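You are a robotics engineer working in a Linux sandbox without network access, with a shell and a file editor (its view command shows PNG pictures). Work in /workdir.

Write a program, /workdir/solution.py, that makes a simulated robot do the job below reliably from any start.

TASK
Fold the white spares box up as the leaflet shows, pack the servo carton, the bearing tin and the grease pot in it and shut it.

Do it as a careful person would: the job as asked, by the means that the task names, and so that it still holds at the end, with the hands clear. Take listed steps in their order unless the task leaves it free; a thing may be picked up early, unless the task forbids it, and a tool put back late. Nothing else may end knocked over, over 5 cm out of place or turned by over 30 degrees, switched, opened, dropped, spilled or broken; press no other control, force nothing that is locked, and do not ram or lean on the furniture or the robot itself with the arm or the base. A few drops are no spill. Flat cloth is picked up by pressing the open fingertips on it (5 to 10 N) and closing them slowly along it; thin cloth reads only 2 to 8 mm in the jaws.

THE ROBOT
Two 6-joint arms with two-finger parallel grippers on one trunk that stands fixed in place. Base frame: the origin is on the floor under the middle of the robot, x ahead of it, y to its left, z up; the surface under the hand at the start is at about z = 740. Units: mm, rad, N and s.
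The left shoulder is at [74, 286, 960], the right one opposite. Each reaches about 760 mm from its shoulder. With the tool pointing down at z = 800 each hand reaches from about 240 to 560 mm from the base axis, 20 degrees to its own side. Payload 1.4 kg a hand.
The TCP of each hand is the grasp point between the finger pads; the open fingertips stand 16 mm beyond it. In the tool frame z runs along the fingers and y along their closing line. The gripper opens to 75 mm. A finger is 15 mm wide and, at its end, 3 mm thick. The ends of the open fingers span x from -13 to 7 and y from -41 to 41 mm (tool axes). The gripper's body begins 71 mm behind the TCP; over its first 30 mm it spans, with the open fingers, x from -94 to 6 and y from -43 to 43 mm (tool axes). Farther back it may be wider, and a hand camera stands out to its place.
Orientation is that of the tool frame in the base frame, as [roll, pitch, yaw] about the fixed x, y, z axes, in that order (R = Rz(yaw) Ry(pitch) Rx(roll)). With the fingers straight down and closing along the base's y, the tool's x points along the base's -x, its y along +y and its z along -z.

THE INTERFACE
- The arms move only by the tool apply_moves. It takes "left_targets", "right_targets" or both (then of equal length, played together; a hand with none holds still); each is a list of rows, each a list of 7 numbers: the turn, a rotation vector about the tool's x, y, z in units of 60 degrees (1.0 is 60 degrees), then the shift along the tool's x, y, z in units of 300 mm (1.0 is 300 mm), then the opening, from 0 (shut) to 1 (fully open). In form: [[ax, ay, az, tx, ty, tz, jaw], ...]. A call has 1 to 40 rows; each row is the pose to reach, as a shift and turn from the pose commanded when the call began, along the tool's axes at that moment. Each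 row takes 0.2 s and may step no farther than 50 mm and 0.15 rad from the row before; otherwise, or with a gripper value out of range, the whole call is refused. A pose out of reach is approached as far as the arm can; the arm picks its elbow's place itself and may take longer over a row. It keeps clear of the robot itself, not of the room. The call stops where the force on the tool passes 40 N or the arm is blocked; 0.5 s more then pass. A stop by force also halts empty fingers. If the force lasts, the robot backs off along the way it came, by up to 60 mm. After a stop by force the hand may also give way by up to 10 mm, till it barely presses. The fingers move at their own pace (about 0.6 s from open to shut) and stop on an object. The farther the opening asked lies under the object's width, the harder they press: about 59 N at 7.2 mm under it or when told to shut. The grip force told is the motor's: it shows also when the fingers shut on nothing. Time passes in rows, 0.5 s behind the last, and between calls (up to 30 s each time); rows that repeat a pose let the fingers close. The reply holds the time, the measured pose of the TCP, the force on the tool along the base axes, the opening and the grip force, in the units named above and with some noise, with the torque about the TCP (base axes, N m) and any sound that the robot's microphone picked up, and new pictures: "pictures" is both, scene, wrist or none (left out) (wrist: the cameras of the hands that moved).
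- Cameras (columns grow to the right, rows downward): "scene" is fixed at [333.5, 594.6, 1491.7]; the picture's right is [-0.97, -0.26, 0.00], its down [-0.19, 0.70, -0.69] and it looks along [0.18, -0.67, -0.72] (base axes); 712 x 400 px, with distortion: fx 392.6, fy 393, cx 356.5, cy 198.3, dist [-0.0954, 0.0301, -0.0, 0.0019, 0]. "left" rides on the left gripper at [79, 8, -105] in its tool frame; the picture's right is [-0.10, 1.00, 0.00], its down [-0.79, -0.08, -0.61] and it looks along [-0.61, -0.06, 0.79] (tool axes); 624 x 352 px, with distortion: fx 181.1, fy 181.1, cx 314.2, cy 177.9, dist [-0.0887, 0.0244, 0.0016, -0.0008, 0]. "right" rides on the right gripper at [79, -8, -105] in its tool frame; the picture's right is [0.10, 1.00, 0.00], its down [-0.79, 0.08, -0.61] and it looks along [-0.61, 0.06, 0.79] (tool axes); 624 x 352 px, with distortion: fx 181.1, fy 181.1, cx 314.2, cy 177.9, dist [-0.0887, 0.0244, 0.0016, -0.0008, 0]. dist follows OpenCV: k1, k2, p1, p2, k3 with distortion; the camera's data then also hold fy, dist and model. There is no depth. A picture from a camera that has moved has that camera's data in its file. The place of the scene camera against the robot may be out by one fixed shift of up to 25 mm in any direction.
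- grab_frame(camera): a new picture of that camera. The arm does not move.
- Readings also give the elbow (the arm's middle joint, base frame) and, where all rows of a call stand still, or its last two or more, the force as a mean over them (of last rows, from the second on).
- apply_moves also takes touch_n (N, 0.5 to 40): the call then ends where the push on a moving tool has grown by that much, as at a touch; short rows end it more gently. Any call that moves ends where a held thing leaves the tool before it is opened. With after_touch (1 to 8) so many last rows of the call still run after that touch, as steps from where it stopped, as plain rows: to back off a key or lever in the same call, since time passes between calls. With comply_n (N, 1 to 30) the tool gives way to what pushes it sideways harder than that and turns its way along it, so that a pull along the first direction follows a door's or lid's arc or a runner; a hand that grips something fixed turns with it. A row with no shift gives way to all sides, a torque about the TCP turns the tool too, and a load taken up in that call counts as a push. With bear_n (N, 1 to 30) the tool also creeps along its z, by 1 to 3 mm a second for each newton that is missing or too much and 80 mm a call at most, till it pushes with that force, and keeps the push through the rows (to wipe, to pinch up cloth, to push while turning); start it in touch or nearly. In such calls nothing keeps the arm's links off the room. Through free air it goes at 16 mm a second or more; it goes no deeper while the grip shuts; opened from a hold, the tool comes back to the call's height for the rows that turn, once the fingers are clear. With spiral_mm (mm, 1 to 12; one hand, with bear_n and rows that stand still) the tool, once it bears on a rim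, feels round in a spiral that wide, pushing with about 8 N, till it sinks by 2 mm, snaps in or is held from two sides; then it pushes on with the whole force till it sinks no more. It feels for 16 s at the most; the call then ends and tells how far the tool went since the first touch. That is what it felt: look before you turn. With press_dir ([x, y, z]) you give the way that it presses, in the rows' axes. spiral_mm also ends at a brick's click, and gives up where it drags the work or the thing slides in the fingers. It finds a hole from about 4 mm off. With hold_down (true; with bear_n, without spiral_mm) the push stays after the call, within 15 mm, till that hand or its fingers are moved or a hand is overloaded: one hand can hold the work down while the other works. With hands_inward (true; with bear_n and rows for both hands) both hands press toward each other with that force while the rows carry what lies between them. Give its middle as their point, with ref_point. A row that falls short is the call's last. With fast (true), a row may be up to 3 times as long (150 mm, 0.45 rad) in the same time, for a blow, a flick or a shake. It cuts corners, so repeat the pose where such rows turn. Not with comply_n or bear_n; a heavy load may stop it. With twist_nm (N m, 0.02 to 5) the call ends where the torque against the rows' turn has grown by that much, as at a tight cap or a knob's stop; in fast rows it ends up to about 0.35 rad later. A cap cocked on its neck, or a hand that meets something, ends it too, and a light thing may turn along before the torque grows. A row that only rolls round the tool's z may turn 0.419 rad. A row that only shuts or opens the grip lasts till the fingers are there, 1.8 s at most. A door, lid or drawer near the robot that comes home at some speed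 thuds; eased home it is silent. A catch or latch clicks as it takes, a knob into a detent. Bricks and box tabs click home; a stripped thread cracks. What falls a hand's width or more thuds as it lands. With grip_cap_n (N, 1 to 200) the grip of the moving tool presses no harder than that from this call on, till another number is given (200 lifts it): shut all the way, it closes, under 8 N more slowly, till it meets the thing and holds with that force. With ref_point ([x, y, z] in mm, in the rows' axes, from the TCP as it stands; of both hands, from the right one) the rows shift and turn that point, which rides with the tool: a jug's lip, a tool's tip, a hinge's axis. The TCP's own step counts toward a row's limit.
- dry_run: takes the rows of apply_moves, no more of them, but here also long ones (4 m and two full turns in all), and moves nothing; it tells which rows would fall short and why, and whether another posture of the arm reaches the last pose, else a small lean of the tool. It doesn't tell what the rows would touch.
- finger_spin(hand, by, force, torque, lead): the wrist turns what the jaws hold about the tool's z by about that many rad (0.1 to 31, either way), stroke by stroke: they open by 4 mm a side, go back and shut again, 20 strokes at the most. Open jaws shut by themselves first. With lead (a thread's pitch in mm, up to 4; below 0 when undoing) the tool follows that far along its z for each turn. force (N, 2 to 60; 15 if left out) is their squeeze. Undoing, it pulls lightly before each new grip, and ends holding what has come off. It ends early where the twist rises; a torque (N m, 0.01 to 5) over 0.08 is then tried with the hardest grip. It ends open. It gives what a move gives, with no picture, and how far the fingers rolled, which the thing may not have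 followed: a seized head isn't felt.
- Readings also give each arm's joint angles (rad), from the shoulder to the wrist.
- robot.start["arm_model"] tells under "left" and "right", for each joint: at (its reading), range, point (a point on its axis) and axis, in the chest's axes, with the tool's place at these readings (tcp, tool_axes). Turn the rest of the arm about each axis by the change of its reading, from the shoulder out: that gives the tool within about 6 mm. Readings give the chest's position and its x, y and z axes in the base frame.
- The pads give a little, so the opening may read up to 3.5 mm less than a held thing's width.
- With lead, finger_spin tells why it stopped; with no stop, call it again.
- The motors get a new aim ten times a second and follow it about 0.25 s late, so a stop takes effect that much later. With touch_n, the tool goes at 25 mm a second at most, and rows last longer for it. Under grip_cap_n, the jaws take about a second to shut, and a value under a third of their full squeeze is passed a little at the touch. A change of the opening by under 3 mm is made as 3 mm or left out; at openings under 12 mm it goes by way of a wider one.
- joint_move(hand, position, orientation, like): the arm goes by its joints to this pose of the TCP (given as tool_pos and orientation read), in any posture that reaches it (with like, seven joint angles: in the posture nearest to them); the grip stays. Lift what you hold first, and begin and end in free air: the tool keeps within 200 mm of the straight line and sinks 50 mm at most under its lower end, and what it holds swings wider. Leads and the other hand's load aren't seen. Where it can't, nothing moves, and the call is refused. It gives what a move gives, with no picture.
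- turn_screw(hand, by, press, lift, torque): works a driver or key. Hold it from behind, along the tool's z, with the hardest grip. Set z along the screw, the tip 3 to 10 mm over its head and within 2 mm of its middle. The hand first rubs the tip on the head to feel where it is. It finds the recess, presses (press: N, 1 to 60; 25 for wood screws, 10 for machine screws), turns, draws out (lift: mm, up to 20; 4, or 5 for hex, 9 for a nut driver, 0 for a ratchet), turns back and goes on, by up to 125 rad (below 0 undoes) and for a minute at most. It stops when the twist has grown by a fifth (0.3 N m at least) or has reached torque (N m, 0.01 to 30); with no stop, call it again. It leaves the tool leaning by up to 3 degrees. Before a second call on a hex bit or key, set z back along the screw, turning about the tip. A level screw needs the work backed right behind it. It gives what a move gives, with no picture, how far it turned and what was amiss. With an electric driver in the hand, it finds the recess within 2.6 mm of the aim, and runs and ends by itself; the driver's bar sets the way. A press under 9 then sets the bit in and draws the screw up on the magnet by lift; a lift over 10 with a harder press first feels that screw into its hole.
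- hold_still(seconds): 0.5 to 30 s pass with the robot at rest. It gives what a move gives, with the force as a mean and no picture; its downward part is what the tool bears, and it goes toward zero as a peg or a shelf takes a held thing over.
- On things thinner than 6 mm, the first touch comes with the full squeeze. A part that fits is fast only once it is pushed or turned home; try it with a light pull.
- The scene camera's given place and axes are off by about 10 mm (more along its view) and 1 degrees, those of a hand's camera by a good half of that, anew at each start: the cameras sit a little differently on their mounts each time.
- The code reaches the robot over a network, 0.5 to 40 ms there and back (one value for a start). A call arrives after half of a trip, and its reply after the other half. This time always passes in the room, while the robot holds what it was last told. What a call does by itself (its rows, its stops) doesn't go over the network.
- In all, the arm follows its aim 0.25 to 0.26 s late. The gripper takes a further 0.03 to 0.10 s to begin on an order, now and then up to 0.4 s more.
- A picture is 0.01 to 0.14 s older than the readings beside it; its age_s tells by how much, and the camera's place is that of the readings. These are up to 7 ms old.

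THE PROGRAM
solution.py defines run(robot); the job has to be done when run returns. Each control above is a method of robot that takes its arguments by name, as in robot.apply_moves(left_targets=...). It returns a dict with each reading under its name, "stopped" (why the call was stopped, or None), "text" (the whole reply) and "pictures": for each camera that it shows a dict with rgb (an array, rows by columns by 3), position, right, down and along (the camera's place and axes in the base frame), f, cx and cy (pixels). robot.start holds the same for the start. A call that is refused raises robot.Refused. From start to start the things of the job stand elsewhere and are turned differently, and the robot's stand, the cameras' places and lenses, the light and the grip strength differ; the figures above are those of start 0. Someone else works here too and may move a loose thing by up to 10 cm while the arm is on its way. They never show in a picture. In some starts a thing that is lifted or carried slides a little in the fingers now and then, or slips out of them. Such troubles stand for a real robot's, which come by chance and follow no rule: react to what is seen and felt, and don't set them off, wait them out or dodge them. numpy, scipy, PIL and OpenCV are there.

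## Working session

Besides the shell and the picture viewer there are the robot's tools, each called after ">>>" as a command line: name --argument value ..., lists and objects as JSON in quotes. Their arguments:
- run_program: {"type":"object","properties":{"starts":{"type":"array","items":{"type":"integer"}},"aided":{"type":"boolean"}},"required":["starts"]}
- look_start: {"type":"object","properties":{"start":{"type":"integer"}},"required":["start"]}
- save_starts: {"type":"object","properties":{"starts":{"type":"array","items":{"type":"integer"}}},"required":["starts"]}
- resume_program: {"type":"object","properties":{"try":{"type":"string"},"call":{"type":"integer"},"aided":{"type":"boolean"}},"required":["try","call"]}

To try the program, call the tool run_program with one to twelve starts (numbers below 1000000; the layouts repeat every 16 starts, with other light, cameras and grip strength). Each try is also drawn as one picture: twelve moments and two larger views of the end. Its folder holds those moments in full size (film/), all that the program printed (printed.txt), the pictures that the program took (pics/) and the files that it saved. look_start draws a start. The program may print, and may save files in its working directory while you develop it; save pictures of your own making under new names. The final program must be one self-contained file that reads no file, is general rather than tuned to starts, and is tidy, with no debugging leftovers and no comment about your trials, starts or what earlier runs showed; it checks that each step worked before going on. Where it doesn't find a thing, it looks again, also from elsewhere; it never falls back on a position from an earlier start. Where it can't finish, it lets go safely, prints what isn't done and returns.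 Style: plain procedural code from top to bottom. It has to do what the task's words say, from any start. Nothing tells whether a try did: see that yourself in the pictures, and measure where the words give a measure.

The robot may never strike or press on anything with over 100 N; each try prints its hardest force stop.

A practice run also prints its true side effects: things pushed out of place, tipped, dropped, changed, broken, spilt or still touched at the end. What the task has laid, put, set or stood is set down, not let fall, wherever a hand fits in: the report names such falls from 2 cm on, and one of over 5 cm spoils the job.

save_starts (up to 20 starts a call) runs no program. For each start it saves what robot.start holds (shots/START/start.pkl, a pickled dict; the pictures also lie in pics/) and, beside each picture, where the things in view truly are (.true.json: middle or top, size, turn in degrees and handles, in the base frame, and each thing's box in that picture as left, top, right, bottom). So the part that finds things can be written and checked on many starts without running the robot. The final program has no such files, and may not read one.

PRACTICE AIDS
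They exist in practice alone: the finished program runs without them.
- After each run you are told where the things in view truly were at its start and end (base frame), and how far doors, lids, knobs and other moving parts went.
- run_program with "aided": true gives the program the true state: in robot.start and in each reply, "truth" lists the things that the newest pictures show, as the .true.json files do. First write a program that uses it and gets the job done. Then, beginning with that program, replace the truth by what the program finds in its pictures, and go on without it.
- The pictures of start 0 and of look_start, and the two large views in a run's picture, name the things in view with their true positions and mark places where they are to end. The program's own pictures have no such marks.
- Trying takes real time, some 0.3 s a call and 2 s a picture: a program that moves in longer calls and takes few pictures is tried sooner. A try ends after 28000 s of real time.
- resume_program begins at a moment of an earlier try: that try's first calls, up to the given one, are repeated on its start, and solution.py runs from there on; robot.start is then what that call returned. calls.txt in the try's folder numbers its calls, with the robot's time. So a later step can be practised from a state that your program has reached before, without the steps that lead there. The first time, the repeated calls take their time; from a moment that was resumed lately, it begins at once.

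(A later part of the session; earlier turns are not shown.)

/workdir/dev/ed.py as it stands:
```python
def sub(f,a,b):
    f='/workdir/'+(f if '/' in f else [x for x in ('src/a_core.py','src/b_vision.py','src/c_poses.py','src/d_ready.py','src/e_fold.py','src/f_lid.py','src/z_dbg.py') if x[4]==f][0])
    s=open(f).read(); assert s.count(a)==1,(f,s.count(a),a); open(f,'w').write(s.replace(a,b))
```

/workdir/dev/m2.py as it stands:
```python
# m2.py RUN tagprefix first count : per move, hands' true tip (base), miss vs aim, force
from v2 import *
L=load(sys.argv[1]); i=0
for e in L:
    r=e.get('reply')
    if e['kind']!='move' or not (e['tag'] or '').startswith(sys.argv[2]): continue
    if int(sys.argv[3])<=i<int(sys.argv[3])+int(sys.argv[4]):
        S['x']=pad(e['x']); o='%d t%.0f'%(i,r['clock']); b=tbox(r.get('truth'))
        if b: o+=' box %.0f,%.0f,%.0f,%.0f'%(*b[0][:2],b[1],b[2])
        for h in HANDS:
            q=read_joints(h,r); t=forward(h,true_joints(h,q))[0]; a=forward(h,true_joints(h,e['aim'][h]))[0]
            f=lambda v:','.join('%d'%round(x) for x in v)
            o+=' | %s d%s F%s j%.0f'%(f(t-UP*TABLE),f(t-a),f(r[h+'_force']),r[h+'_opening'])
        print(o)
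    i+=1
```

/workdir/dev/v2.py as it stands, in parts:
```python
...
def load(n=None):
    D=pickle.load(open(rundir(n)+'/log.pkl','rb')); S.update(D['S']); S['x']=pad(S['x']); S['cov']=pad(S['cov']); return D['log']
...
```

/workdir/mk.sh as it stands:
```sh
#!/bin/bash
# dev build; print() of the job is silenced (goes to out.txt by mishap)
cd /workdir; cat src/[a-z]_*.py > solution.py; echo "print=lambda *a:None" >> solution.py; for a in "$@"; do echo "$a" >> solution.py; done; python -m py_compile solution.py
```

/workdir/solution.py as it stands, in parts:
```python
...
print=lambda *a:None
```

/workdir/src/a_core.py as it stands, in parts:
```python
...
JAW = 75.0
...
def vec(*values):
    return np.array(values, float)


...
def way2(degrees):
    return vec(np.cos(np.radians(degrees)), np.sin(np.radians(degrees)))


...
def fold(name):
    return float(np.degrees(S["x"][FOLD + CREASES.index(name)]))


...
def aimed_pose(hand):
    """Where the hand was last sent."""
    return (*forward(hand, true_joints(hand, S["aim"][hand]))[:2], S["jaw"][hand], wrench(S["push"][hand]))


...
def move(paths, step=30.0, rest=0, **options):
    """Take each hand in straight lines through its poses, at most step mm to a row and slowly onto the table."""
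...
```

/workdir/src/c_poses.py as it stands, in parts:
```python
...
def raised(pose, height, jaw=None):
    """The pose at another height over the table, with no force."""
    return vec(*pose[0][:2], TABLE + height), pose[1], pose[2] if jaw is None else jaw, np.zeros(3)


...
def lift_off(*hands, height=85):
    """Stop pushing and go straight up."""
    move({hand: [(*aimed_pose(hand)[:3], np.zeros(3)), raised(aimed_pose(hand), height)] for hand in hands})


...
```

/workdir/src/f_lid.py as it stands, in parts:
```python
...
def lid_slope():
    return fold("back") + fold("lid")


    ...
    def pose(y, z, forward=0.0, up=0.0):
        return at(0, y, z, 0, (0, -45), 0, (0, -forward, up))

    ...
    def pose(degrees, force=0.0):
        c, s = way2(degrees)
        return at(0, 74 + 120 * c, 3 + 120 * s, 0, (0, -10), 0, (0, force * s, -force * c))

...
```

```bash
cd /workdir; for s in 38 39 45; do echo == $s; grep -n -B4 -A4 "40 N" runs/070_start$s/out.txt | cut -c1-170 | head -40; done
```

```text
== 38
20-  seen bearing tin 472,-313 err -4,-1  e0.6
21-  seen servo carton 371,-315 err -2,-2 0 e1.5
22-  measure l False 202 218 480,223,27
23-  measure r False 279 300 480,223,27
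24:!! stopped stopped in row 21 (right hand): the force on the tool passed its limit at 40 N (the readin
25:TROUBLE a move ended early: stopped in row 21 (right hand): the force on the tool passed its limit at 40 N (the readin [('drag_blank', 1226), ('move', 379)] | box=400,
26-  measure l False 8 250 506,259,35
27-  measure l True 148 150 413,73,23
28-  measure r False 163 164 414,72,23
29-  measure l False 230 242 378,33,19
== 39
20-  seen bearing tin 472,-316 err -9,-3  e0.7
21-  seen servo carton 532,-266 err -9,-4 3 e3.6
22-  measure l False 178 179 282,183,-12
23-  measure r False 242 277 282,183,-12
24:!! stopped stopped in row 16 (right hand): the force on the tool passed its limit at 40 N (the readin
25:TROUBLE a move ended early: stopped in row 16 (right hand): the force on the tool passed its limit at 40 N (the readin [('drag_blank', 1226), ('move', 379)] | box=338,
26-  measure l False 5 179 280,179,-11
27-  measure l True 169 169 329,92,3
28-  measure r False 226 241 330,91,4
29-  measure l False 233 236 374,35,16
--
38-  measure r False 180 196 374,34,16
39-gauge -9,-2,0 at 374,34,16
40-OBS t161 587/620 err -1,-1,0  | box=383,36,16,0
41-CK ready 121
42:!! stopped stopped in row 3 (left hand): the force on the tool passed its limit at 40 N (the readings
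43:TROUBLE a move ended early: stopped in row 3 (left hand): the force on the tool passed its limit at 40 N (the readings [('fold_side', 1493), ('nip', 1423)] | 
44-OBS t183 576/622 err -1,0,0  | 
45-  shut w66.7 in-15.3 F3,-1,22 | box=384,36,16,0
46-  up w51.9 | box=384,36,17,0 S+=14
47-OBS t206 581/614 err -2,0,0  | box=383,36,16,0
== 45
182-OBS t733 666/1087 err -2,0,0  | B=4 box=386,-75,-2,0 lid=3
183-CK lay the lid down 459
184-  shut w67.3 in-21.2 F0,2,28 | box=387,-72,-2,6
185-  up w59.8 | flap=48
186:!! stopped stopped in row 1 (left hand): the force on the tool passed its limit at 40 N (the readings
187:TROUBLE a move ended early: stopped in row 1 (left hand): the force on the tool passed its limit at 40 N (the readings [('fold_flap', 1866), ('nip', 1433)] | box=387,
188-OBS t758 608/1077 err -2,1,0  | B=6 box=387,-81,-2,0 lid=4
189-  touch 42,3 off 2.3 | box=387,-80,-2,9
190-  aim 40 m124 l0.0 got 37 35,15 | flap=37
191-  aim 55 m122 l0.4 got 51 27,23 | flap=52
```

```bash
cd /workdir; cat src/a_core.py | sed -n 150,399p
```

```text
        shift = shift + turn @ (point - step @ point)
        turn = turn @ step
    return turn @ model["tip"] + shift, turn @ model["tool"], np.array(axes), np.array(points)


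def inverse(hand, tip, tool, q):
    """Joint angles for a pose, and by how much (mm) they miss it within the joints' range."""
    low, high = S["model"][hand]["range"].T
    for _ in range(40):
        now, axes_now, axes, points = forward(hand, q)
        error = np.r_[tip - now, 150 * rotvec(tool @ axes_now.T)]
        if np.abs(error).max() < 0.02:
            break
        jac = np.vstack([np.cross(axes, now - points).T, 150 * axes.T])
        step = np.linalg.solve(jac.T @ jac + 10 * np.eye(6), jac.T @ error)
        q = np.clip(q + step * min(1.0, 0.3 / np.abs(step).max()), low, high)
    return q, float(np.linalg.norm(error))


def sag_levers(hand, q):
    """How the hand's weight loads each joint, in dm about its usual lever."""
    tip, tool, axes, points = forward(hand, q)
    levers = np.cross(axes, tip + tool @ vec(-40, 0, -110) - points)[:, 2]
    return (levers - vec(0, -400, -280, 0, 0, 0)) / 100


def true_joints(hand, q, x=None):
    x = S["x"] if x is None else x
    k = ARM[hand]
    return q + x[k:k + 6] + x[k + 6:k + 12] * sag_levers(hand, q)


def motor_joints(hand, tip, tool, q):
    """The readings at which the hand truly has this pose, and how far (mm) it falls short."""
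    miss = 0.0
    for _ in range(2):
        off_tip, off_tool = forward(hand, true_joints(hand, q))[:2]
        read_tip, read_tool = forward(hand, q)[:2]
        q, miss = inverse(hand, tip + read_tip - off_tip, read_tool @ off_tool.T @ tool, q)
    off = true_joints(hand, q) - q
    for _ in range(2):
        now, axes_now, axes, points = forward(hand, q + off)
        jac = np.vstack([np.cross(axes, now - points).T, 150 * axes.T])
        error = np.r_[tip - now, 150 * rotvec(tool @ axes_now.T)]
        if miss < 1:
            q = q + np.linalg.solve(jac.T @ jac + 10 * np.eye(6), jac.T @ error)
    return q, miss


def read_pose(hand, reply):
    tool = Rotation.from_euler("xyz", reply[hand + "_orientation"]).as_matrix()
    return np.array(reply[hand + "_tool_pos"]) + tool[:, 2] * TIP, tool


def read_joints(hand, reply=None):
    reply = reply or S["reply"]
    rough = np.array(reply[hand + "_joint angles"])[JOINTS]
    fine, miss = inverse(hand, *read_pose(hand, reply), rough)
    return fine if miss < 1 and np.abs(fine - rough).max() < 0.02 else rough


def wrench(load):
    """A force, or a force and a moment (N mm), as six numbers."""
    return np.r_[load, np.zeros(6 - len(load))]


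def wind_up(hand, q, load):
    """How far the motors' aims must lie ahead for the fingertips to exert a load."""
    tip, _, axes, points = forward(hand, q)
    return np.hstack([np.cross(axes, tip - points), axes]) @ wrench(load) / STIFFNESS


def hand_pose(hand):
    """Where the hand truly is."""
    q = read_joints(hand)
    return forward(hand, true_joints(hand, q) - FLEX * wind_up(hand, q, S["push"][hand]))[:2]


def aimed_pose(hand):
    """Where the hand was last sent."""
    return (*forward(hand, true_joints(hand, S["aim"][hand]))[:2], S["jaw"][hand], wrench(S["push"][hand]))


def begin(robot):
    start = robot.start
    S.update(robot=robot, reply=start, model={}, aim={}, sent={}, jaw={}, drift={}, push={}, mount={}, white={},
             parts={}, fallen=set(), rival=None, place=None, adrift=set(), clicks=0, presses=0)
    for hand in HANDS:
        model, chest = start["arm_model"][hand], np.array(start["chest position"])
        tool = Rotation.from_matrix(np.array(model["tool_axes"]).T).as_matrix()
        S["model"][hand] = {
            "at": np.array(model["at"])[JOINTS], "axes": unit(np.array(model["axis"])[JOINTS]),
            "points": np.array(model["point"])[JOINTS] + chest, "tool": tool,
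            "tip": np.array(model["tcp"]) + chest + tool[:, 2] * TIP,
            "range": np.array(model["range"])[JOINTS] + vec(0.09, -0.09)}
        S["jaw"][hand] = start[hand + "_opening"]
        resync(hand)
    arm = [0.03, 0.04, 0.04, 0.06, 0.04, 0.03, 1e-5, 0.006, 0.006, 0.01, 0.01, 0.005, 6, 4, 7, 0.01, 0.01, 0.01]
    spread = arm + arm + [20] * 3 + [0.02] * 3 + [40, 40, 0.2, 0.001, 0.001, 3] + [0.004] * len(CREASES) + [1] * 12
    S["x"], S["cov"] = np.zeros(STATES), np.diag(np.square(spread))


# ------------------------------------------------------------------ motion
# A pose is (fingertips' middle, tool axes, jaw opening, force that the tips exert).

def tool_axes(heading, lean=(0, 0)):
    """Fingers down, the hand's bulk toward heading (degrees), the tips swung toward lean (degrees)."""
    return rot(np.cross(-UP, np.radians(vec(*lean, 0)))) @ about("z", heading) @ DOWN


def home_joints(hand, tip):
    """A posture from which the usual solution for a pose is found."""
    out = tip - S["model"][hand]["points"][0]
    return vec(np.arctan2(out[1], out[0]) * S["model"][hand]["axes"][0][2], 0.8, 1.3, 0.9, 1.57, 0)


def reachable(hand, pose):
    """The pose, leaned outward as little as the arm needs to get there."""
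    tip, tool = pose[:2]
    out = unit((tip - S["model"][hand]["points"][0]) * vec(1, 1, 0))
    for lean in range(0, 66, 2):
        leaned = rot(np.cross(-UP, out) * np.radians(lean)) @ tool
        q, miss = motor_joints(hand, tip, leaned, home_joints(hand, tip))
        if miss < 1 and q[2] > 0.58 and q[3] < S["model"][hand]["range"][3, 1] - 0.04:
            return (tip, leaned, *pose[2:])
    raise Trouble("the %s hand does not reach %s" % (hand, np.round(tip)))


def joints_for(hand, pose, q):
    q, miss = motor_joints(hand, pose[0], pose[1], q)
    if miss > 3:
        raise Trouble("the %s hand does not reach %s" % (hand, np.round(pose[0])))
    return q


def toward(start, goal):
    """The pose, or as much of the way to it as one row may go."""
    shift, turn = goal[0] - start[0], rotvec(start[1].T @ goal[1])
    share = 1 / max(1.0, np.linalg.norm(shift) / 47, np.linalg.norm(turn) / 0.145)
    return start[0] + share * shift, start[1] @ rot(share * turn)


def row(sent, pose, jaw):
    (tip0, tool0), (tip, tool) = sent, pose
    shift = tool0.T @ (tip - tool[:, 2] * TIP - tip0 + tool0[:, 2] * TIP) / 300
    turn = rotvec(tool0.T @ tool) / (np.pi / 3)
    return [float(v) for v in (*turn, *shift, np.clip(jaw / JAW, 0, 1))]


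def resync(hand):
    """Make the commanded pose a known one: that which the hand has now."""
    tip, tool = read_pose(hand, S["reply"])
    try:
        S["reply"] = S["robot"].joint_move(
            hand=hand, position=[float(v) for v in tip - tool[:, 2] * TIP],
            orientation=[float(v) for v in Rotation.from_matrix(tool).as_euler("xyz")])
        S["adrift"].discard(hand)
    except S["robot"].Refused:
        S["adrift"].add(hand)
    S["sent"][hand], S["aim"][hand] = (tip, tool), read_joints(hand)
    S["drift"][hand], S["push"][hand] = np.zeros(6), np.zeros(3)


def play(tracks, slips=3, **options):
    """Run rows of (joints, jaw, force), leading the soft and sticky joints by what they need."""
    steps = {}
    for hand, track in tracks.items():
        before, pose, drift, steps[hand] = S["aim"][hand], S["sent"][hand], S["drift"][hand], []
        for q, jaw, force in track:
            drift = np.clip(drift + (q - before) / (0.25 * DEADBAND), -1, 1)
            lead = drift * DEADBAND + (1 + FLEX) * wind_up(hand, q, force)
            before, pose = q, toward(pose, forward(hand, q + lead))
            steps[hand].append((pose, jaw, q, drift, force))
    for first in range(0, max(map(len, steps.values())), 40):
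        batch = {hand: steps[hand][first:first + 40] for hand in steps}
        rows = {hand + "_targets": [row(S["sent"][hand], pose, jaw) for pose, jaw, *_ in batch[hand]]
                for hand in steps}
        reply = S["reply"] = S["robot"].apply_moves(**rows, **options)
        for hand in steps:
            S["sent"][hand], S["jaw"][hand], S["aim"][hand], S["drift"][hand], S["push"][hand] = batch[hand][-1]
        S["clicks"] += str(reply.get("heard")).count("click")
        note("move", reply)  #D
        short = [str(value) for key, value in reply.items() if "out of reach" in key]
        if reply["stopped"] or short:
            held = {hand: (S["aim"][hand], S["jaw"][hand], S["push"][hand]) for hand in HANDS}
            for hand in HANDS if reply["stopped"] else steps:
                resync(hand)
            slipped = re.search(r"row (\d+).*left the tool", reply["stopped"] or "")
            slight = not reply["stopped"] and max(map(float, re.findall(r"short by ([\d.]+) mm", str(short))), default=9) < 3
            if not (slipped or slight) or not slips:
                raise Trouble("a move ended early: %s" % (reply["stopped"] or short[0]))
            return play(resumed(tracks, first + (int(slipped[1]) if slipped else 40) - 1, held), slips - 1)


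def resumed(tracks, index, held):
    """Tracks that go on from a row after a stop has made both arms go slack."""
    count = max(map(len, tracks.values()))
    index, rest = min(index, count - 1), {}
    for hand in HANDS:
        track = tracks.get(hand, [held[hand]] * count)[index:]
        (q, jaw, force), start = track[0], S["aim"][hand]
        rest[hand] = [(start + f * (q - start), jaw, f * force) for f in np.linspace(0, 1, 9)[1:-1]] + track
    return rest


def move(paths, step=30.0, rest=0, **options):
    """Take each hand in straight lines through its poses, at most step mm to a row and slowly onto the table."""
    now = {hand: aimed_pose(hand) for hand in paths}
    tracks = {hand: [(S["aim"][hand],)] for hand in paths}
    for i in range(max(map(len, paths.values()))):
        goal = {hand: path[min(i, len(path) - 1)] for hand, path in paths.items()}
        goal = {hand: (*reachable(hand, pose)[:3], wrench(pose[3])) for hand, pose in goal.items()}
        turns = {hand: rotvec(now[hand][1].T @ goal[hand][1]) for hand in paths}
        shares, rows = np.linspace(0, 1, 41), np.full(40, 1e-3)
        for hand in paths:
            shift, turn = np.linalg.norm(goal[hand][0] - now[hand][0]), np.linalg.norm(turns[hand])
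            change = goal[hand][3] - now[hand][3]
            push = np.linalg.norm(change[:3]) + np.linalg.norm(change[3:]) / 200
            count = max(shift / step, shift / 40 + turn / 1.5 + push / 3.5, turn / 0.11 + push / 3.5, turn * 60 / step)
            heights = np.linspace(*(pose[0][2] - TABLE + 6 * pose[3][2] for pose in (now[hand], goal[hand])), 41)
            rows = np.maximum(rows, np.maximum(count / 40, -np.diff(np.clip(heights, -7, 15)) / 4))
        rows = np.r_[0, np.cumsum(rows)]
        for hand in paths:
            for f in np.interp(np.linspace(0, rows[-1], int(np.ceil(rows[-1] - 1e-6)) + 1)[1:], rows, shares):
                tip, jaw, force = (now[hand][k] + f * (goal[hand][k] - now[hand][k]) for k in (0, 2, 3))
                q = joints_for(hand, (tip, now[hand][1] @ rot(f * turns[hand])), tracks[hand][-1][0])
                lead = np.linalg.norm(forward(hand, q + wind_up(hand, q, force))[0] - forward(hand, q)[0])
                tracks[hand].append((q, jaw, force * MOST_LEAD / max(lead, MOST_LEAD)))
        now = goal
    play({hand: track[1:] + track[-1:] * rest for hand, track in tracks.items()}, **options)


def travel(paths):
    """Take each hand through its poses in free air, by its joints."""
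    tracks = {}
    for hand, path in paths.items():
        q, jaw, tracks[hand] = S["aim"][hand], S["jaw"][hand], []
        for pose in path:
            goal = joints_for(hand, reachable(hand, pose), home_joints(hand, pose[0]))
            shares = np.linspace(0, 1, 41)
            way = [forward(hand, q + f * (goal - q))[:2] for f in shares]
            rows = np.cumsum([0] + [max(np.linalg.norm(b[0] - a[0]) / 38, np.linalg.norm(rotvec(a[1].T @ b[1])) / 0.115)
                                    + 1e-6 for a, b in zip(way, way[1:])])
            for f in np.interp(np.linspace(0, rows[-1], int(np.ceil(rows[-1])) + 1)[1:], rows, shares):
                tracks[hand].append((q + f * (goal - q), jaw + f * (pose[2] - jaw), np.zeros(3)))
            q, jaw = goal, pose[2]
    count = max(map(len, tracks.values()))
    play({hand: track + track[-1:] * (count - len(track)) for hand, track in tracks.items()})
    for hand in S["adrift"] & set(paths):
        resync(hand)
```

```bash
cd /workdir; for s in 38 39 45; do grep -h -i "40 N" -B1 runs/070_start$s/calls.txt | cut -c1-420 | head; done; head -5 runs/070_start38/calls.txt | cut -c1-300; cd dev; python m2.py 70_start38 "drag" 0 9 | cut -c1-160; python m2.py 70_start39 "drag" 0 9 | cut -c1-160;  python m2.py 70_start39 "fold up side wall 1" 0 14 | cut -c1-160
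```

```text
1 0.8 s joint_move
2 1.5 s joint_move
3 2.5 s hold_still
4 2.5 s grab_frame
5 7.6 s apply_moves
0 t104 box 469,227,27,0 | 461,410,161 d0,0,1 F-3,-1,-1 j75 | 460,112,162 d-1,2,2 F-3,-5,-2 j74
1 t108 box 469,227,27,0 | 432,423,107 d0,0,-3 F4,2,0 j0 | 502,59,112 d1,-1,2 F-3,-2,-1 j0
2 t111 box 469,227,27,0 | 430,423,3 d-2,0,2 F-1,0,10 j0 | 502,59,5 d1,-1,4 F-1,0,7 j0
3 t117 box 400,74,22,0 | 359,243,0 d2,19,-3 F-2,1,1 j0 | 386,-128,2 d5,17,-5 F-2,-1,1 j0
4 t121 box 400,74,22,0 | 359,244,0 d0,0,0 F0,0,0 j0 | 387,-128,2 d0,0,0 F-1,0,0 j14
5 t123 box 400,74,22,0 | 359,244,0 d0,0,0 F0,0,0 j0 | 386,-128,123 d0,0,-2 F-1,0,-1 j14
6 t124 box 400,74,22,0 | 359,244,1 d0,0,0 F0,0,0 j14 | 386,-128,124 d0,0,-1 F0,-1,-1 j14
7 t126 box 400,74,22,0 | 358,244,123 d-1,0,-2 F1,0,-1 j14 | 386,-128,124 d0,0,-1 F-1,1,-1 j14
8 t128 box 400,74,22,0 | 460,414,160 d-1,2,0 F-4,-2,-1 j75 | 458,114,162 d-3,2,2 F-4,-4,0 j75
0 t83 box 290,185,-12,0 | 351,373,159 d1,-1,-1 F-2,0,0 j75 | 348,74,162 d-2,0,2 F-2,-3,-1 j75
1 t86 box 290,185,-12,0 | 380,368,111 d3,0,1 F-1,0,0 j0 | 302,22,108 d-3,2,-2 F3,4,0 j0
2 t90 box 290,185,-12,0 | 376,367,5 d-1,-1,4 F1,0,11 j0 | 301,22,1 d-4,2,0 F2,2,10 j0
3 t93 box 338,91,3,0 | 372,280,6 d4,52,0 F-2,0,0 j0 | 435,-66,-2 d-64,35,-4 F1,1,0 j0
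4 t98 box 338,91,3,0 | 371,281,6 d-1,0,0 F-1,1,0 j14 | 435,-67,-2 d0,0,0 F0,0,1 j0
5 t99 box 338,91,3,0 | 371,281,127 d0,1,2 F-1,0,-1 j14 | 435,-67,-2 d0,0,0 F0,-1,0 j0
6 t100 box 338,91,3,0 | 372,281,127 d0,1,2 F-1,-1,-1 j14 | 436,-69,-1 d1,-2,0 F0,0,0 j14
7 t102 box 338,91,3,0 | 372,281,128 d0,1,3 F0,0,-1 j14 | 438,-68,122 d3,-2,-3 F-1,-2,-1 j14
8 t104 box 338,91,3,0 | 350,377,161 d0,2,1 F-1,-1,-1 j75 | 349,75,157 d-1,0,-3 F-4,-4,-2 j75
0 t165 box 383,36,16,0 | 482,63,77 d1,-1,2 F-2,1,1 j75 | 379,-204,128 d-2,-2,-2 F2,0,0 j75
1 t169 box 383,36,16,0 | 479,63,-2 d-2,-1,-3 F2,0,18 j75 | 379,-204,128 d-2,-2,-2 F3,0,0 j75
2 t170 box 383,36,16,0 | 479,62,3 d2,-1,1 F0,0,0 j66 | 379,-204,127 d-3,-2,-3 F0,0,0 j75
3 t175 box 383,36,16,0 | 480,63,3 d0,0,0 F1,1,-1 j69 | 379,-203,127 d0,0,0 F0,0,0 j75
4 t176 box 383,36,16,0 | 480,63,3 d0,0,0 F0,0,0 j69 | 378,-203,172 d-1,0,-1 F-1,0,-2 j75
5 t177 box 383,36,16,0 | 480,63,3 d0,0,0 F0,0,0 j75 | 378,-203,172 d-1,0,-1 F1,0,-1 j75
6 t178 box 383,36,16,0 | 482,64,125 d2,2,0 F4,-2,0 j75 | 378,-203,172 d0,0,0 F0,0,-1 j75
7 t182 box 383,36,16,0 | 297,167,124 d0,1,-1 F1,0,0 j75 | 382,-119,130 d0,2,0 F-2,-1,0 j75
8 t188 box 383,36,16,0 | 480,66,76 d0,0,1 F-5,2,0 j75 | 382,-201,127 d0,-1,-3 F2,1,-1 j75
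9 t191 box 383,36,16,0 | 479,68,-2 d-2,1,-3 F1,-1,19 j75 | 382,-201,127 d0,-1,-3 F1,1,0 j75
10 t193 box 384,36,16,0 | 476,65,-1 d-1,0,-2 F3,0,15 j67 | 382,-201,127 d0,-1,-3 F1,0,0 j75
11 t194 box 384,36,16,0 | 476,66,-2 d-1,1,-4 F3,0,22 j67 | 382,-201,127 d0,-1,-3 F1,0,1 j75
12 t195 box 384,36,16,0 | 475,66,-2 d-1,1,-4 F3,0,22 j67 | 381,-201,127 d-1,-1,-3 F1,1,0 j75
13 t198 box 384,36,17,0 | 467,64,15 d-4,0,-4 F2,-1,14 j52 | 381,-201,127 d-1,-1,-3 F2,1,0 j75
```

```bash
cd /workdir; ls runs/070_start39; cat runs/070_start39/printed.txt | cut -c1-400 | tail -12; python - <<'E'
import pickle
for s in (38,39,45):
    L=pickle.load(open('runs/070_start%d/log.pkl'%s,'rb'))['log']
    for e in L:
        r=e.get('reply') or {}
        if r.get('stopped') and '40 N' in r['stopped']: print(s,r['stopped'][:400])
E
grep -l "40 N" runs/06[5-9]*/out.txt runs/07*/out.txt | while read f; do echo $f $(grep "TROUBLE.*40 N" $f | sed 's/.*row \([0-9]*\) (\([a-z]*\).*\[\(.*\)\].*/\1 \2 \3/'); done
```

```text
calls.txt
film
film.png
log.pkl
out.txt
pics
printed.txt
solution.py
38 stopped in row 21 (right hand): the force on the tool passed its limit at 40 N (the readings are from after the stop); the commanded pose is now the measured one
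39 stopped in row 16 (right hand): the force on the tool passed its limit at 40 N (the readings are from after the stop); the commanded pose is now the measured one
39 stopped in row 3 (left hand): the force on the tool passed its limit at 40 N (the readings are from after the stop); the commanded pose is now the measured one
45 stopped in row 1 (left hand): the force on the tool passed its limit at 40 N (the readings are from after the stop); the commanded pose is now the measured one
runs/065_start11/out.txt 10 left ('raise_front', 1544), ('move', 382)
runs/065_start2/out.txt 2 left ('fold_flap', 1765), ('nip', 1390)
runs/065_start7/out.txt 10 right ('fold_side', 1450), ('nip', 1388)
runs/066_start10/out.txt 2 right ('fold_side', 1456), ('nip', 1388)
runs/066_start2/out.txt 5 right ('fold_side', 1456), ('nip', 1396) 1 left ('fold_flap', 1827), ('nip', 1396) 12 left ('raise_lid', 1791), ('move', 382)
runs/066_start4/out.txt 3 right ('fold_side', 1456), ('nip', 1387)
runs/067_start16/out.txt 11 left ('fold_side', 1470), ('bend_over', 1435) 1 right ('fold_side', 1467), ('nip', 1407)
runs/067_start19/out.txt 7 right ('fold_flap', 1842), ('nip', 1405)
runs/067_start22/out.txt 7 left ('fold_flap', 1842), ('nip', 1405)
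runs/067_start24/out.txt 10 left ('raise_lid', 1806), ('move', 382) 12 left ('raise_lid', 1806), ('move', 382) 10 left ('raise_lid', 1806), ('move', 382) 12 left ('raise_lid', 1806), ('move', 382) 10 left ('raise_lid', 1806), ('move', 382)
runs/067_start27/out.txt 10 left ('raise_front', 1561), ('move', 382)
runs/067_start30/out.txt 5 right ('fold_side', 1467), ('nip', 1397) 1 left ('fold_flap', 1842), ('nip', 1407)
runs/067_start31/out.txt 1 right ('fold_side', 1467), ('nip', 1407)
runs/070_start38/out.txt 21 right ('drag_blank', 1226), ('move', 379)
runs/070_start39/out.txt 16 right ('drag_blank', 1226), ('move', 379) 3 left ('fold_side', 1493), ('nip', 1423)
runs/070_start45/out.txt 1 left ('fold_flap', 1866), ('nip', 1433)
```

```bash
cd /workdir/dev; cat > /tmp/e1.py <<'E'
from ed import sub
sub('f','''    foot, first = vec(0, -75.6, 0), lid_slope()
''','''    foot, first, flap = vec(0, -75.6, 0), lid_slope(), 36 * (fold("flap") < 15)
''')
sub('f','''        (c, s), back = way2(degrees), min(degrees, 92)
        y, z = vec(74.1, 1.5) + 51 * way2(back) + 112 * way2(degrees) + 3 * vec(s, -c)
''','''        """The finger stays near the free edge: were it wedged farther under, the lid's crease would give first."""
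        (c, s), back = way2(degrees), min(degrees, 92)
        lever = 112 + np.interp(degrees, (45, 85), (flap, 0))
        y, z = vec(74.1, 1.5) + 51 * way2(back) + lever * way2(degrees) + 3 * vec(s, -c)
''')
sub('f','''    move({hand: [pose(325, 16), pose(250, 16)]}, step=15)''','''    move({hand: [pose(325, 16), pose(250 + 0.8 * flap, 16)]}, step=15)''')
sub('f','''hand: [pose(243, 20, 0, 0.6)]}, step=10)''','''hand: [pose(243 + 0.9 * flap, 20, 0, 0.6)]}, step=10)''')
sub('e','''    move({hand: [(*aimed_pose(hand)[:2], JAW, np.zeros(3))]}, grip_cap_n=200)
    lift_off(hand, height=75)
''','''    move({hand: [(*aimed_pose(hand)[:2], JAW, np.zeros(3))]}, rest=2)
    move({hand: [raised(aimed_pose(hand), 75)]}, grip_cap_n=200)
''')
E
python /tmp/e1.py 2>&1 || PYTHONPATH=. python /tmp/e1.py; cd ..; grep -n "flap" src/f_lid.py | head -12; cat rs.py; grep -n "^CK" runs/070_start41/out.txt
```

```text
Traceback (most recent call last):
  File "/tmp/e1.py", line 1, in <module>
    from ed import sub
ModuleNotFoundError: No module named 'ed'
18:    foot, first, flap = vec(0, -75.6, 0), lid_slope(), 36 * (fold("flap") < 15)
30:        lever = 112 + np.interp(degrees, (45, 85), (flap, 0))
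38:    move({hand: [pose(325, 16), pose(250 + 0.8 * flap, 16)]}, step=15)
40:    move({other: [grip(0, 5)], hand: [pose(243 + 0.9 * flap, 20, 0, 0.6)]}, step=10)
51:    """Lay the lid on the table again, to work on its flap."""
68:def fold_flap():
70:    if fold("flap") < 15:
71:        expect("flap", 19, 15)
75:        bend_over(hand, other, "flap", (0, 262.6), (0, 1), 43.4, 0, (0, -10), 275, 170, 4)
88:    """Fingers astride a wing, from the flap's end or (with cross) more from its outer edge."""
185:        # Jaws that are forced open tell that the inner fingers are caught on the flap's edges.
202:    """Cradle the corner of lid and flap between the fingers and push it down into the box, the flap inward."""
#!/usr/bin/env python3
# rs.py RUN CKNAME ENTRYCODE : append the checkpoint to solution.py; prints try and call for resume_program
import sys,glob,pickle,base64,os
d=glob.glob("/workdir/runs/"+("0"*(3-len(sys.argv[1].split("_")[0])))+sys.argv[1]+("" if "_" in sys.argv[1] else "_*"))[0]
cks=pickle.load(open(d+'/log.pkl','rb'))['ck']; ck=cks[[k for k in cks if k.startswith(sys.argv[2])][-1]]
open('/workdir/solution.py','a').write('\nRESUME=%r\nENTRY=%r\n'%(base64.b64encode(pickle.dumps(ck)),sys.argv[3]))
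print('try',os.path.basename(d),'call',ck[0])
38:CK ready 133
67:CK fold up side wall 1 193
69:CK slide the box back 202
95:CK fold up side wall -1 249
96:CK slide the box back 249
103:CK lift the edge of the front 275
113:CK fold in the ears 1 300
123:CK fold in the ears -1 325
131:CK raise the front 342
139:CK crease the top of the front 361
167:CK roll the front over and lock it 415
171:CK press the back ears in 434
173:CK slide the box over 446
195:CK raise the back wall 507
197:CK lay the lid down 523
213:CK fold the flap 560
272:CK slide the box over 720
273:CK fold the flap 720
```

```bash
cd /workdir; ./mk.sh; cd dev; timeout 500 python dry2.py 1 700 250 2>&1 | tail -30 | cut -c1-160
```

```text
roll         35s l:back ear+=-3(fback@hold:132<roll_front:269) r:inner=-15(fback@steer:146<roll_front:284) r:tab+=-8(fback@close_front:301<roll_front:290)
roll/obs      1s 
pears        40s arms=36(fback/body@press_ears:375<chain:127)
pears/obs     1s 
slide         9s 
slide/obs     1s 
raise1       25s 
raise1/obs    2s 
flatten      21s l:flap=-30(cyl@flatten_lid:64<chain:129) l:lid=-19(cyl@flatten_lid:63<chain:129) l:wing+=-8(body@flatten_lid:63<chain:129)
flatten/obs   1s 
flapnip      14s 
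flapnip/obs   2s 
flap         26s 
flap/obs      2s 
raise2       27s 
raise2/obs    2s 
turn         11s 
turn/obs      3s lean=-3(r@observe:29<chain:131)
turn2        13s 
turn2/obs     2s 
pack         56s 
pack/obs      3s 
tuck         45s arms=41(fback/j5@lift_by_wing:125<tuck_wings:159) lean=-9(l@hook:117<lift_by_wing:121)
tuck/obs      4s 
turn3        12s 
turn3/obs     2s 
tuck2        43s arms=39(C:j5/j5#3/4@lift_off:92<let_go:98)
tuck2/obs     4s 
push         22s l:lid=-10(fback@push_lid:226<chain:131) l:flap=-14(fback@push_lid:226<chain:131) l~lid=-1(finger@push_lid:225<chain:131) l~flap=-1(tip@push_lid
push/obs      4s 
```

>>> run_program --starts '[48,49,50,51,52,53,54,55,56,57,58,62]' --aided true

```text
start 48: the program ran to its end; ended at 1031 s after 628 calls; force stops 0; side effects: none; picture: runs/071_start48/film.png
truly, at the start (base frame, mm): white spares box middle [419.0, -33.0, 741.0], turned 28.0 degrees; servo carton middle [520.0, -328.0, 750.0], turned 93.0 degrees; white spares box inside top [418.0, -32.0, 743.0], turned 28.0 degrees; bearing tin middle [435.0, -282.0, 749.0], turned -64.0 degrees; grease pot middle [580.0, -243.0, 750.0], turned -107.0 degrees; white spares box left back ear middle [269.0, -2.0, 741.0], turned to 0.0 degrees (shut 90.0, open 0.0); white spares box left lid wing middle [232.0, 90.0, 741.0], turned to 0.0 degrees (shut 90.0, open 0.0); white spares box back wall middle [372.0, 55.0, 741.0], turned to -0.0 degrees (shut 90.0, open 0.0); white spares box left front ear middle [364.0, -177.0, 741.0], turned to -0.0 degrees (shut 90.0, open 0.0); white spares box left side middle [316.0, -89.0, 741.0], turned to 0.0 degrees (shut 90.0, open 0.0); white spares box lid middle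 [327.0, 138.0, 741.0], turned to -0.0 degrees (shut 90.0, open 0.0); white spares box lid flap middle [284.0, 217.0, 741.0], turned to 0.0 degrees (shut 90.0, open 0.0); white spares box inner wall middle [494.0, -171.0, 741.0], turned to -0.0 degrees (shut 90.0, open 0.0); white spares box wall top middle [480.0, -146.0, 741.0], turned to -0.0 degrees (shut 90.0, open 0.0); white spares box front wall middle [467.0, -121.0, 741.0], turned to -0.0 degrees (shut 90.0, open 0.0); white spares box right back ear middle [475.0, 110.0, 741.0], turned to 0.0 degrees (shut 90.0, open 0.0)
truly, at the end (base frame, mm): white spares box middle [441.0, -28.0, 741.0], turned -96.0 degrees; white spares box right side middle [431.0, -119.0, 767.0], turned to 90.0 degrees (shut 90.0, open 0.0); white spares box left side middle [451.0, 63.0, 767.0], turned to 90.0 degrees (shut 90.0, open 0.0); white spares box left front ear middle [378.0, 42.0, 767.0], turned to 89.6 degrees (shut 90.0, open 0.0); white spares box left lid wing middle [453.0, 59.0, 769.0], turned to 88.0 degrees (shut 90.0, open 0.0); white spares box wall top middle [371.0, -20.0, 793.0], turned to 82.4 degrees (shut 90.0, open 0.0); white spares box inner wall middle [375.0, -20.0, 768.0], turned to 96.7 degrees (shut 90.0, open 0.0); white spares box front wall middle [368.0, -20.0, 767.0], turned to 89.5 degrees (shut 90.0, open 0.0); white spares box lid flap middle [381.0, -21.0, 765.0], turned to 97.9 degrees (shut 90.0, open 0.0); white spares box lid middle [446.0, -28.0, 789.0], turned to 92.2 degrees (shut 90.0, open 0.0); white spares box back wall middle [515.0, -36.0, 767.0], turned to 90.8 degrees (shut 90.0, open 0.0)
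truly, parts that move: white spares box left back ear turns from 90 (shut) to 0 (open) degrees: 0 at the start, -14.8 to 172 on the way, 99.3 at the end; white spares box left lid wing turns from 90 (shut) to 0 (open) degrees: 0 at the start, 0 to 93.3 on the way, 88 at the end; white spares box back wall turns from 90 (shut) to 0 (open) degrees: -0 at the start, -0.1 to 90.8 on the way, 90.8 at the end; white spares box left front ear turns from 90 (shut) to 0 (open) degrees: -0 at the start, -14.8 to 147.1 on the way, 89.6 at the end; white spares box left side turns from 90 (shut) to 0 (open) degrees: 0 at the start, 0 to 141.7 on the way, 90 at the end; white spares box lid turns from 90 (shut) to 0 (open) degrees: -0 at the start, -0.3 to 92.2 on the way, 92.2 at the end; white spares box lid flap turns from 90 (shut) to 0 (open) degrees: 0 at the start, 0 to 166.8 on the way, 97.9 at the end; white spares box inner wall turns from 90 (shut) to 0 (open) degrees: -0 at the start, -1.4 to 108.5 on the way, 96.7 at the end

start 49: the program ran to its end; ended at 1042 s after 635 calls; force stops 0; side effects: none; picture: runs/071_start49/film.png
truly, at the start (base frame, mm): white spares box middle [431.0, 132.0, 741.0], turned 1.0 degrees; servo carton middle [405.0, -156.0, 750.0], turned 145.0 degrees; white spares box inside top [431.0, 134.0, 743.0], turned 1.0 degrees; bearing tin middle [570.0, -155.0, 749.0], turned 97.0 degrees; grease pot middle [615.0, -75.0, 750.0], turned -112.0 degrees; white spares box left side middle [314.0, 129.0, 741.0], turned to -0.0 degrees (shut 90.0, open 0.0); white spares box left front ear middle [316.0, 29.0, 741.0], turned to -0.0 degrees (shut 90.0, open 0.0); white spares box left back ear middle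 [311.0, 228.0, 741.0], turned to 0.0 degrees (shut 90.0, open 0.0); white spares box inner wall middle [435.0, -25.0, 741.0], turned to -0.0 degrees (shut 90.0, open 0.0); white spares box front wall middle [433.0, 32.0, 741.0], turned to -0.0 degrees (shut 90.0, open 0.0); white spares box back wall middle [428.0, 232.0, 741.0], turned to -0.0 degrees (shut 90.0, open 0.0); white spares box wall top middle [434.0, 3.0, 741.0], turned to -0.0 degrees (shut 90.0, open 0.0); white spares box left lid wing middle [319.0, 327.0, 741.0], turned to 0.0 degrees (shut 90.0, open 0.0); white spares box lid middle [426.0, 326.0, 741.0], turned to -0.0 degrees (shut 90.0, open 0.0); white spares box right side middle [548.0, 135.0, 741.0], turned to 0.0 degrees (shut 90.0, open 0.0); white spares box right front ear middle [550.0, 35.0, 741.0], turned to -0.0 degrees (shut 90.0, open 0.0)
truly, at the end (base frame, mm): white spares box middle [444.0, -2.0, 741.0], turned -92.0 degrees; white spares box right side middle [440.0, -93.0, 767.0], turned to 90.1 degrees (shut 90.0, open 0.0); white spares box left side middle [448.0, 90.0, 767.0], turned to 90.1 degrees (shut 90.0, open 0.0); white spares box wall top middle [373.0, 1.0, 793.0], turned to 82.1 degrees (shut 90.0, open 0.0); white spares box inner wall middle [377.0, 1.0, 768.0], turned to 97.0 degrees (shut 90.0, open 0.0); white spares box front wall middle [370.0, 1.0, 767.0], turned to 89.5 degrees (shut 90.0, open 0.0); white spares box lid middle [448.0, -2.0, 788.0], turned to 92.6 degrees (shut 90.0, open 0.0); white spares box back wall middle [518.0, -5.0, 767.0], turned to 90.7 degrees (shut 90.0, open 0.0)
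truly, parts that move: white spares box left side turns from 90 (shut) to 0 (open) degrees: -0 at the start, -0 to 137.7 on the way, 90.1 at the end; white spares box left front ear turns from 90 (shut) to 0 (open) degrees: -0 at the start, -6.4 to 145 on the way, 89.6 at the end; white spares box left back ear turns from 90 (shut) to 0 (open) degrees: 0 at the start, -6.4 to 172 on the way, 99.7 at the end; white spares box inner wall turns from 90 (shut) to 0 (open) degrees: -0 at the start, -0 to 108.4 on the way, 97 at the end; white spares box front wall turns from 90 (shut) to 0 (open) degrees: -0 at the start, -0.9 to 91 on the way, 89.5 at the end; white spares box back wall turns from 90 (shut) to 0 (open) degrees: -0 at the start, -0.2 to 90.7 on the way, 90.7 at the end; white spares box wall top turns from 90 (shut) to 0 (open) degrees: -0 at the start, -0.1 to 97 on the way, 82.1 at the end; white spares box left lid wing turns from 90 (shut) to 0 (open) degrees: 0 at the start, 0 to 92.6 on the way, 88 at the end

start 50: the program ran to its end; ended at 1047 s after 646 calls; force stops 0; side effects: none; picture: runs/071_start50/film.png
truly, at the start (base frame, mm): white spares box middle [468.0, 12.0, 741.0], turned -21.0 degrees; servo carton middle [484.0, -246.0, 750.0], turned -7.0 degrees; white spares box inside top [468.0, 13.0, 743.0], turned -21.0 degrees; bearing tin middle [387.0, -313.0, 749.0], turned 52.0 degrees; grease pot middle [383.0, -173.0, 750.0], turned -117.0 degrees; white spares box left side middle [358.0, 53.0, 741.0], turned to 0.0 degrees (shut 90.0, open 0.0); white spares box left front ear middle [323.0, -41.0, 741.0], turned to -0.0 degrees (shut 90.0, open 0.0); white spares box left back ear middle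 [393.0, 146.0, 741.0], turned to 0.0 degrees (shut 90.0, open 0.0); white spares box inner wall middle [413.0, -135.0, 741.0], turned to -0.0 degrees (shut 90.0, open 0.0); white spares box front wall middle [433.0, -82.0, 741.0], turned to -0.0 degrees (shut 90.0, open 0.0); white spares box wall top middle [423.0, -109.0, 741.0], turned to -0.0 degrees (shut 90.0, open 0.0); white spares box back wall middle [503.0, 105.0, 741.0], turned to -0.0 degrees (shut 90.0, open 0.0); white spares box left lid wing middle [438.0, 234.0, 741.0], turned to 0.0 degrees (shut 90.0, open 0.0); white spares box lid middle [536.0, 194.0, 741.0], turned to 0.0 degrees (shut 90.0, open 0.0); white spares box right front ear middle [542.0, -123.0, 741.0], turned to -0.0 degrees (shut 90.0, open 0.0); white spares box right side middle [578.0, -29.0, 741.0], turned to 0.0 degrees (shut 90.0, open 0.0)
truly, at the end (base frame, mm): white spares box middle [448.0, -19.0, 741.0], turned -93.0 degrees; white spares box right side middle [443.0, -110.0, 767.0], turned to 90.1 degrees (shut 90.0, open 0.0); white spares box left side middle [453.0, 72.0, 767.0], turned to 90.1 degrees (shut 90.0, open 0.0); white spares box wall top middle [377.0, -15.0, 793.0], turned to 82.4 degrees (shut 90.0, open 0.0); white spares box front wall middle [374.0, -15.0, 767.0], turned to 89.5 degrees (shut 90.0, open 0.0); white spares box inner wall middle [381.0, -15.0, 768.0], turned to 96.7 degrees (shut 90.0, open 0.0); white spares box lid flap middle [390.0, -15.0, 764.0], turned to 103.4 degrees (shut 90.0, open 0.0); white spares box lid middle [452.0, -19.0, 788.0], turned to 92.6 degrees (shut 90.0, open 0.0); white spares box back wall middle [522.0, -23.0, 767.0], turned to 90.7 degrees (shut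 90.0, open 0.0)
truly, parts that move: white spares box left side turns from 90 (shut) to 0 (open) degrees: 0 at the start, 0 to 136.6 on the way, 90.1 at the end; white spares box left front ear turns from 90 (shut) to 0 (open) degrees: -0 at the start, -4.1 to 149.9 on the way, 89.6 at the end; white spares box left back ear turns from 90 (shut) to 0 (open) degrees: 0 at the start, -4.1 to 172 on the way, 98.6 at the end; white spares box inner wall turns from 90 (shut) to 0 (open) degrees: -0 at the start, -0.2 to 107.8 on the way, 96.7 at the end; white spares box front wall turns from 90 (shut) to 0 (open) degrees: -0 at the start, -0.5 to 91.4 on the way, 89.5 at the end; white spares box wall top turns from 90 (shut) to 0 (open) degrees: -0 at the start, -0.1 to 97.9 on the way, 82.4 at the end; white spares box back wall turns from 90 (shut) to 0 (open) degrees: -0 at the start, -0.1 to 90.7 on the way, 90.7 at the end; white spares box left lid wing turns from 90 (shut) to 0 (open) degrees: 0 at the start, -4.5 to 92 on the way, 88 at the end

start 51: the program ran to its end; ended at 1107 s after 677 calls; force stops 0; side effects: none; picture: runs/071_start51/film.png
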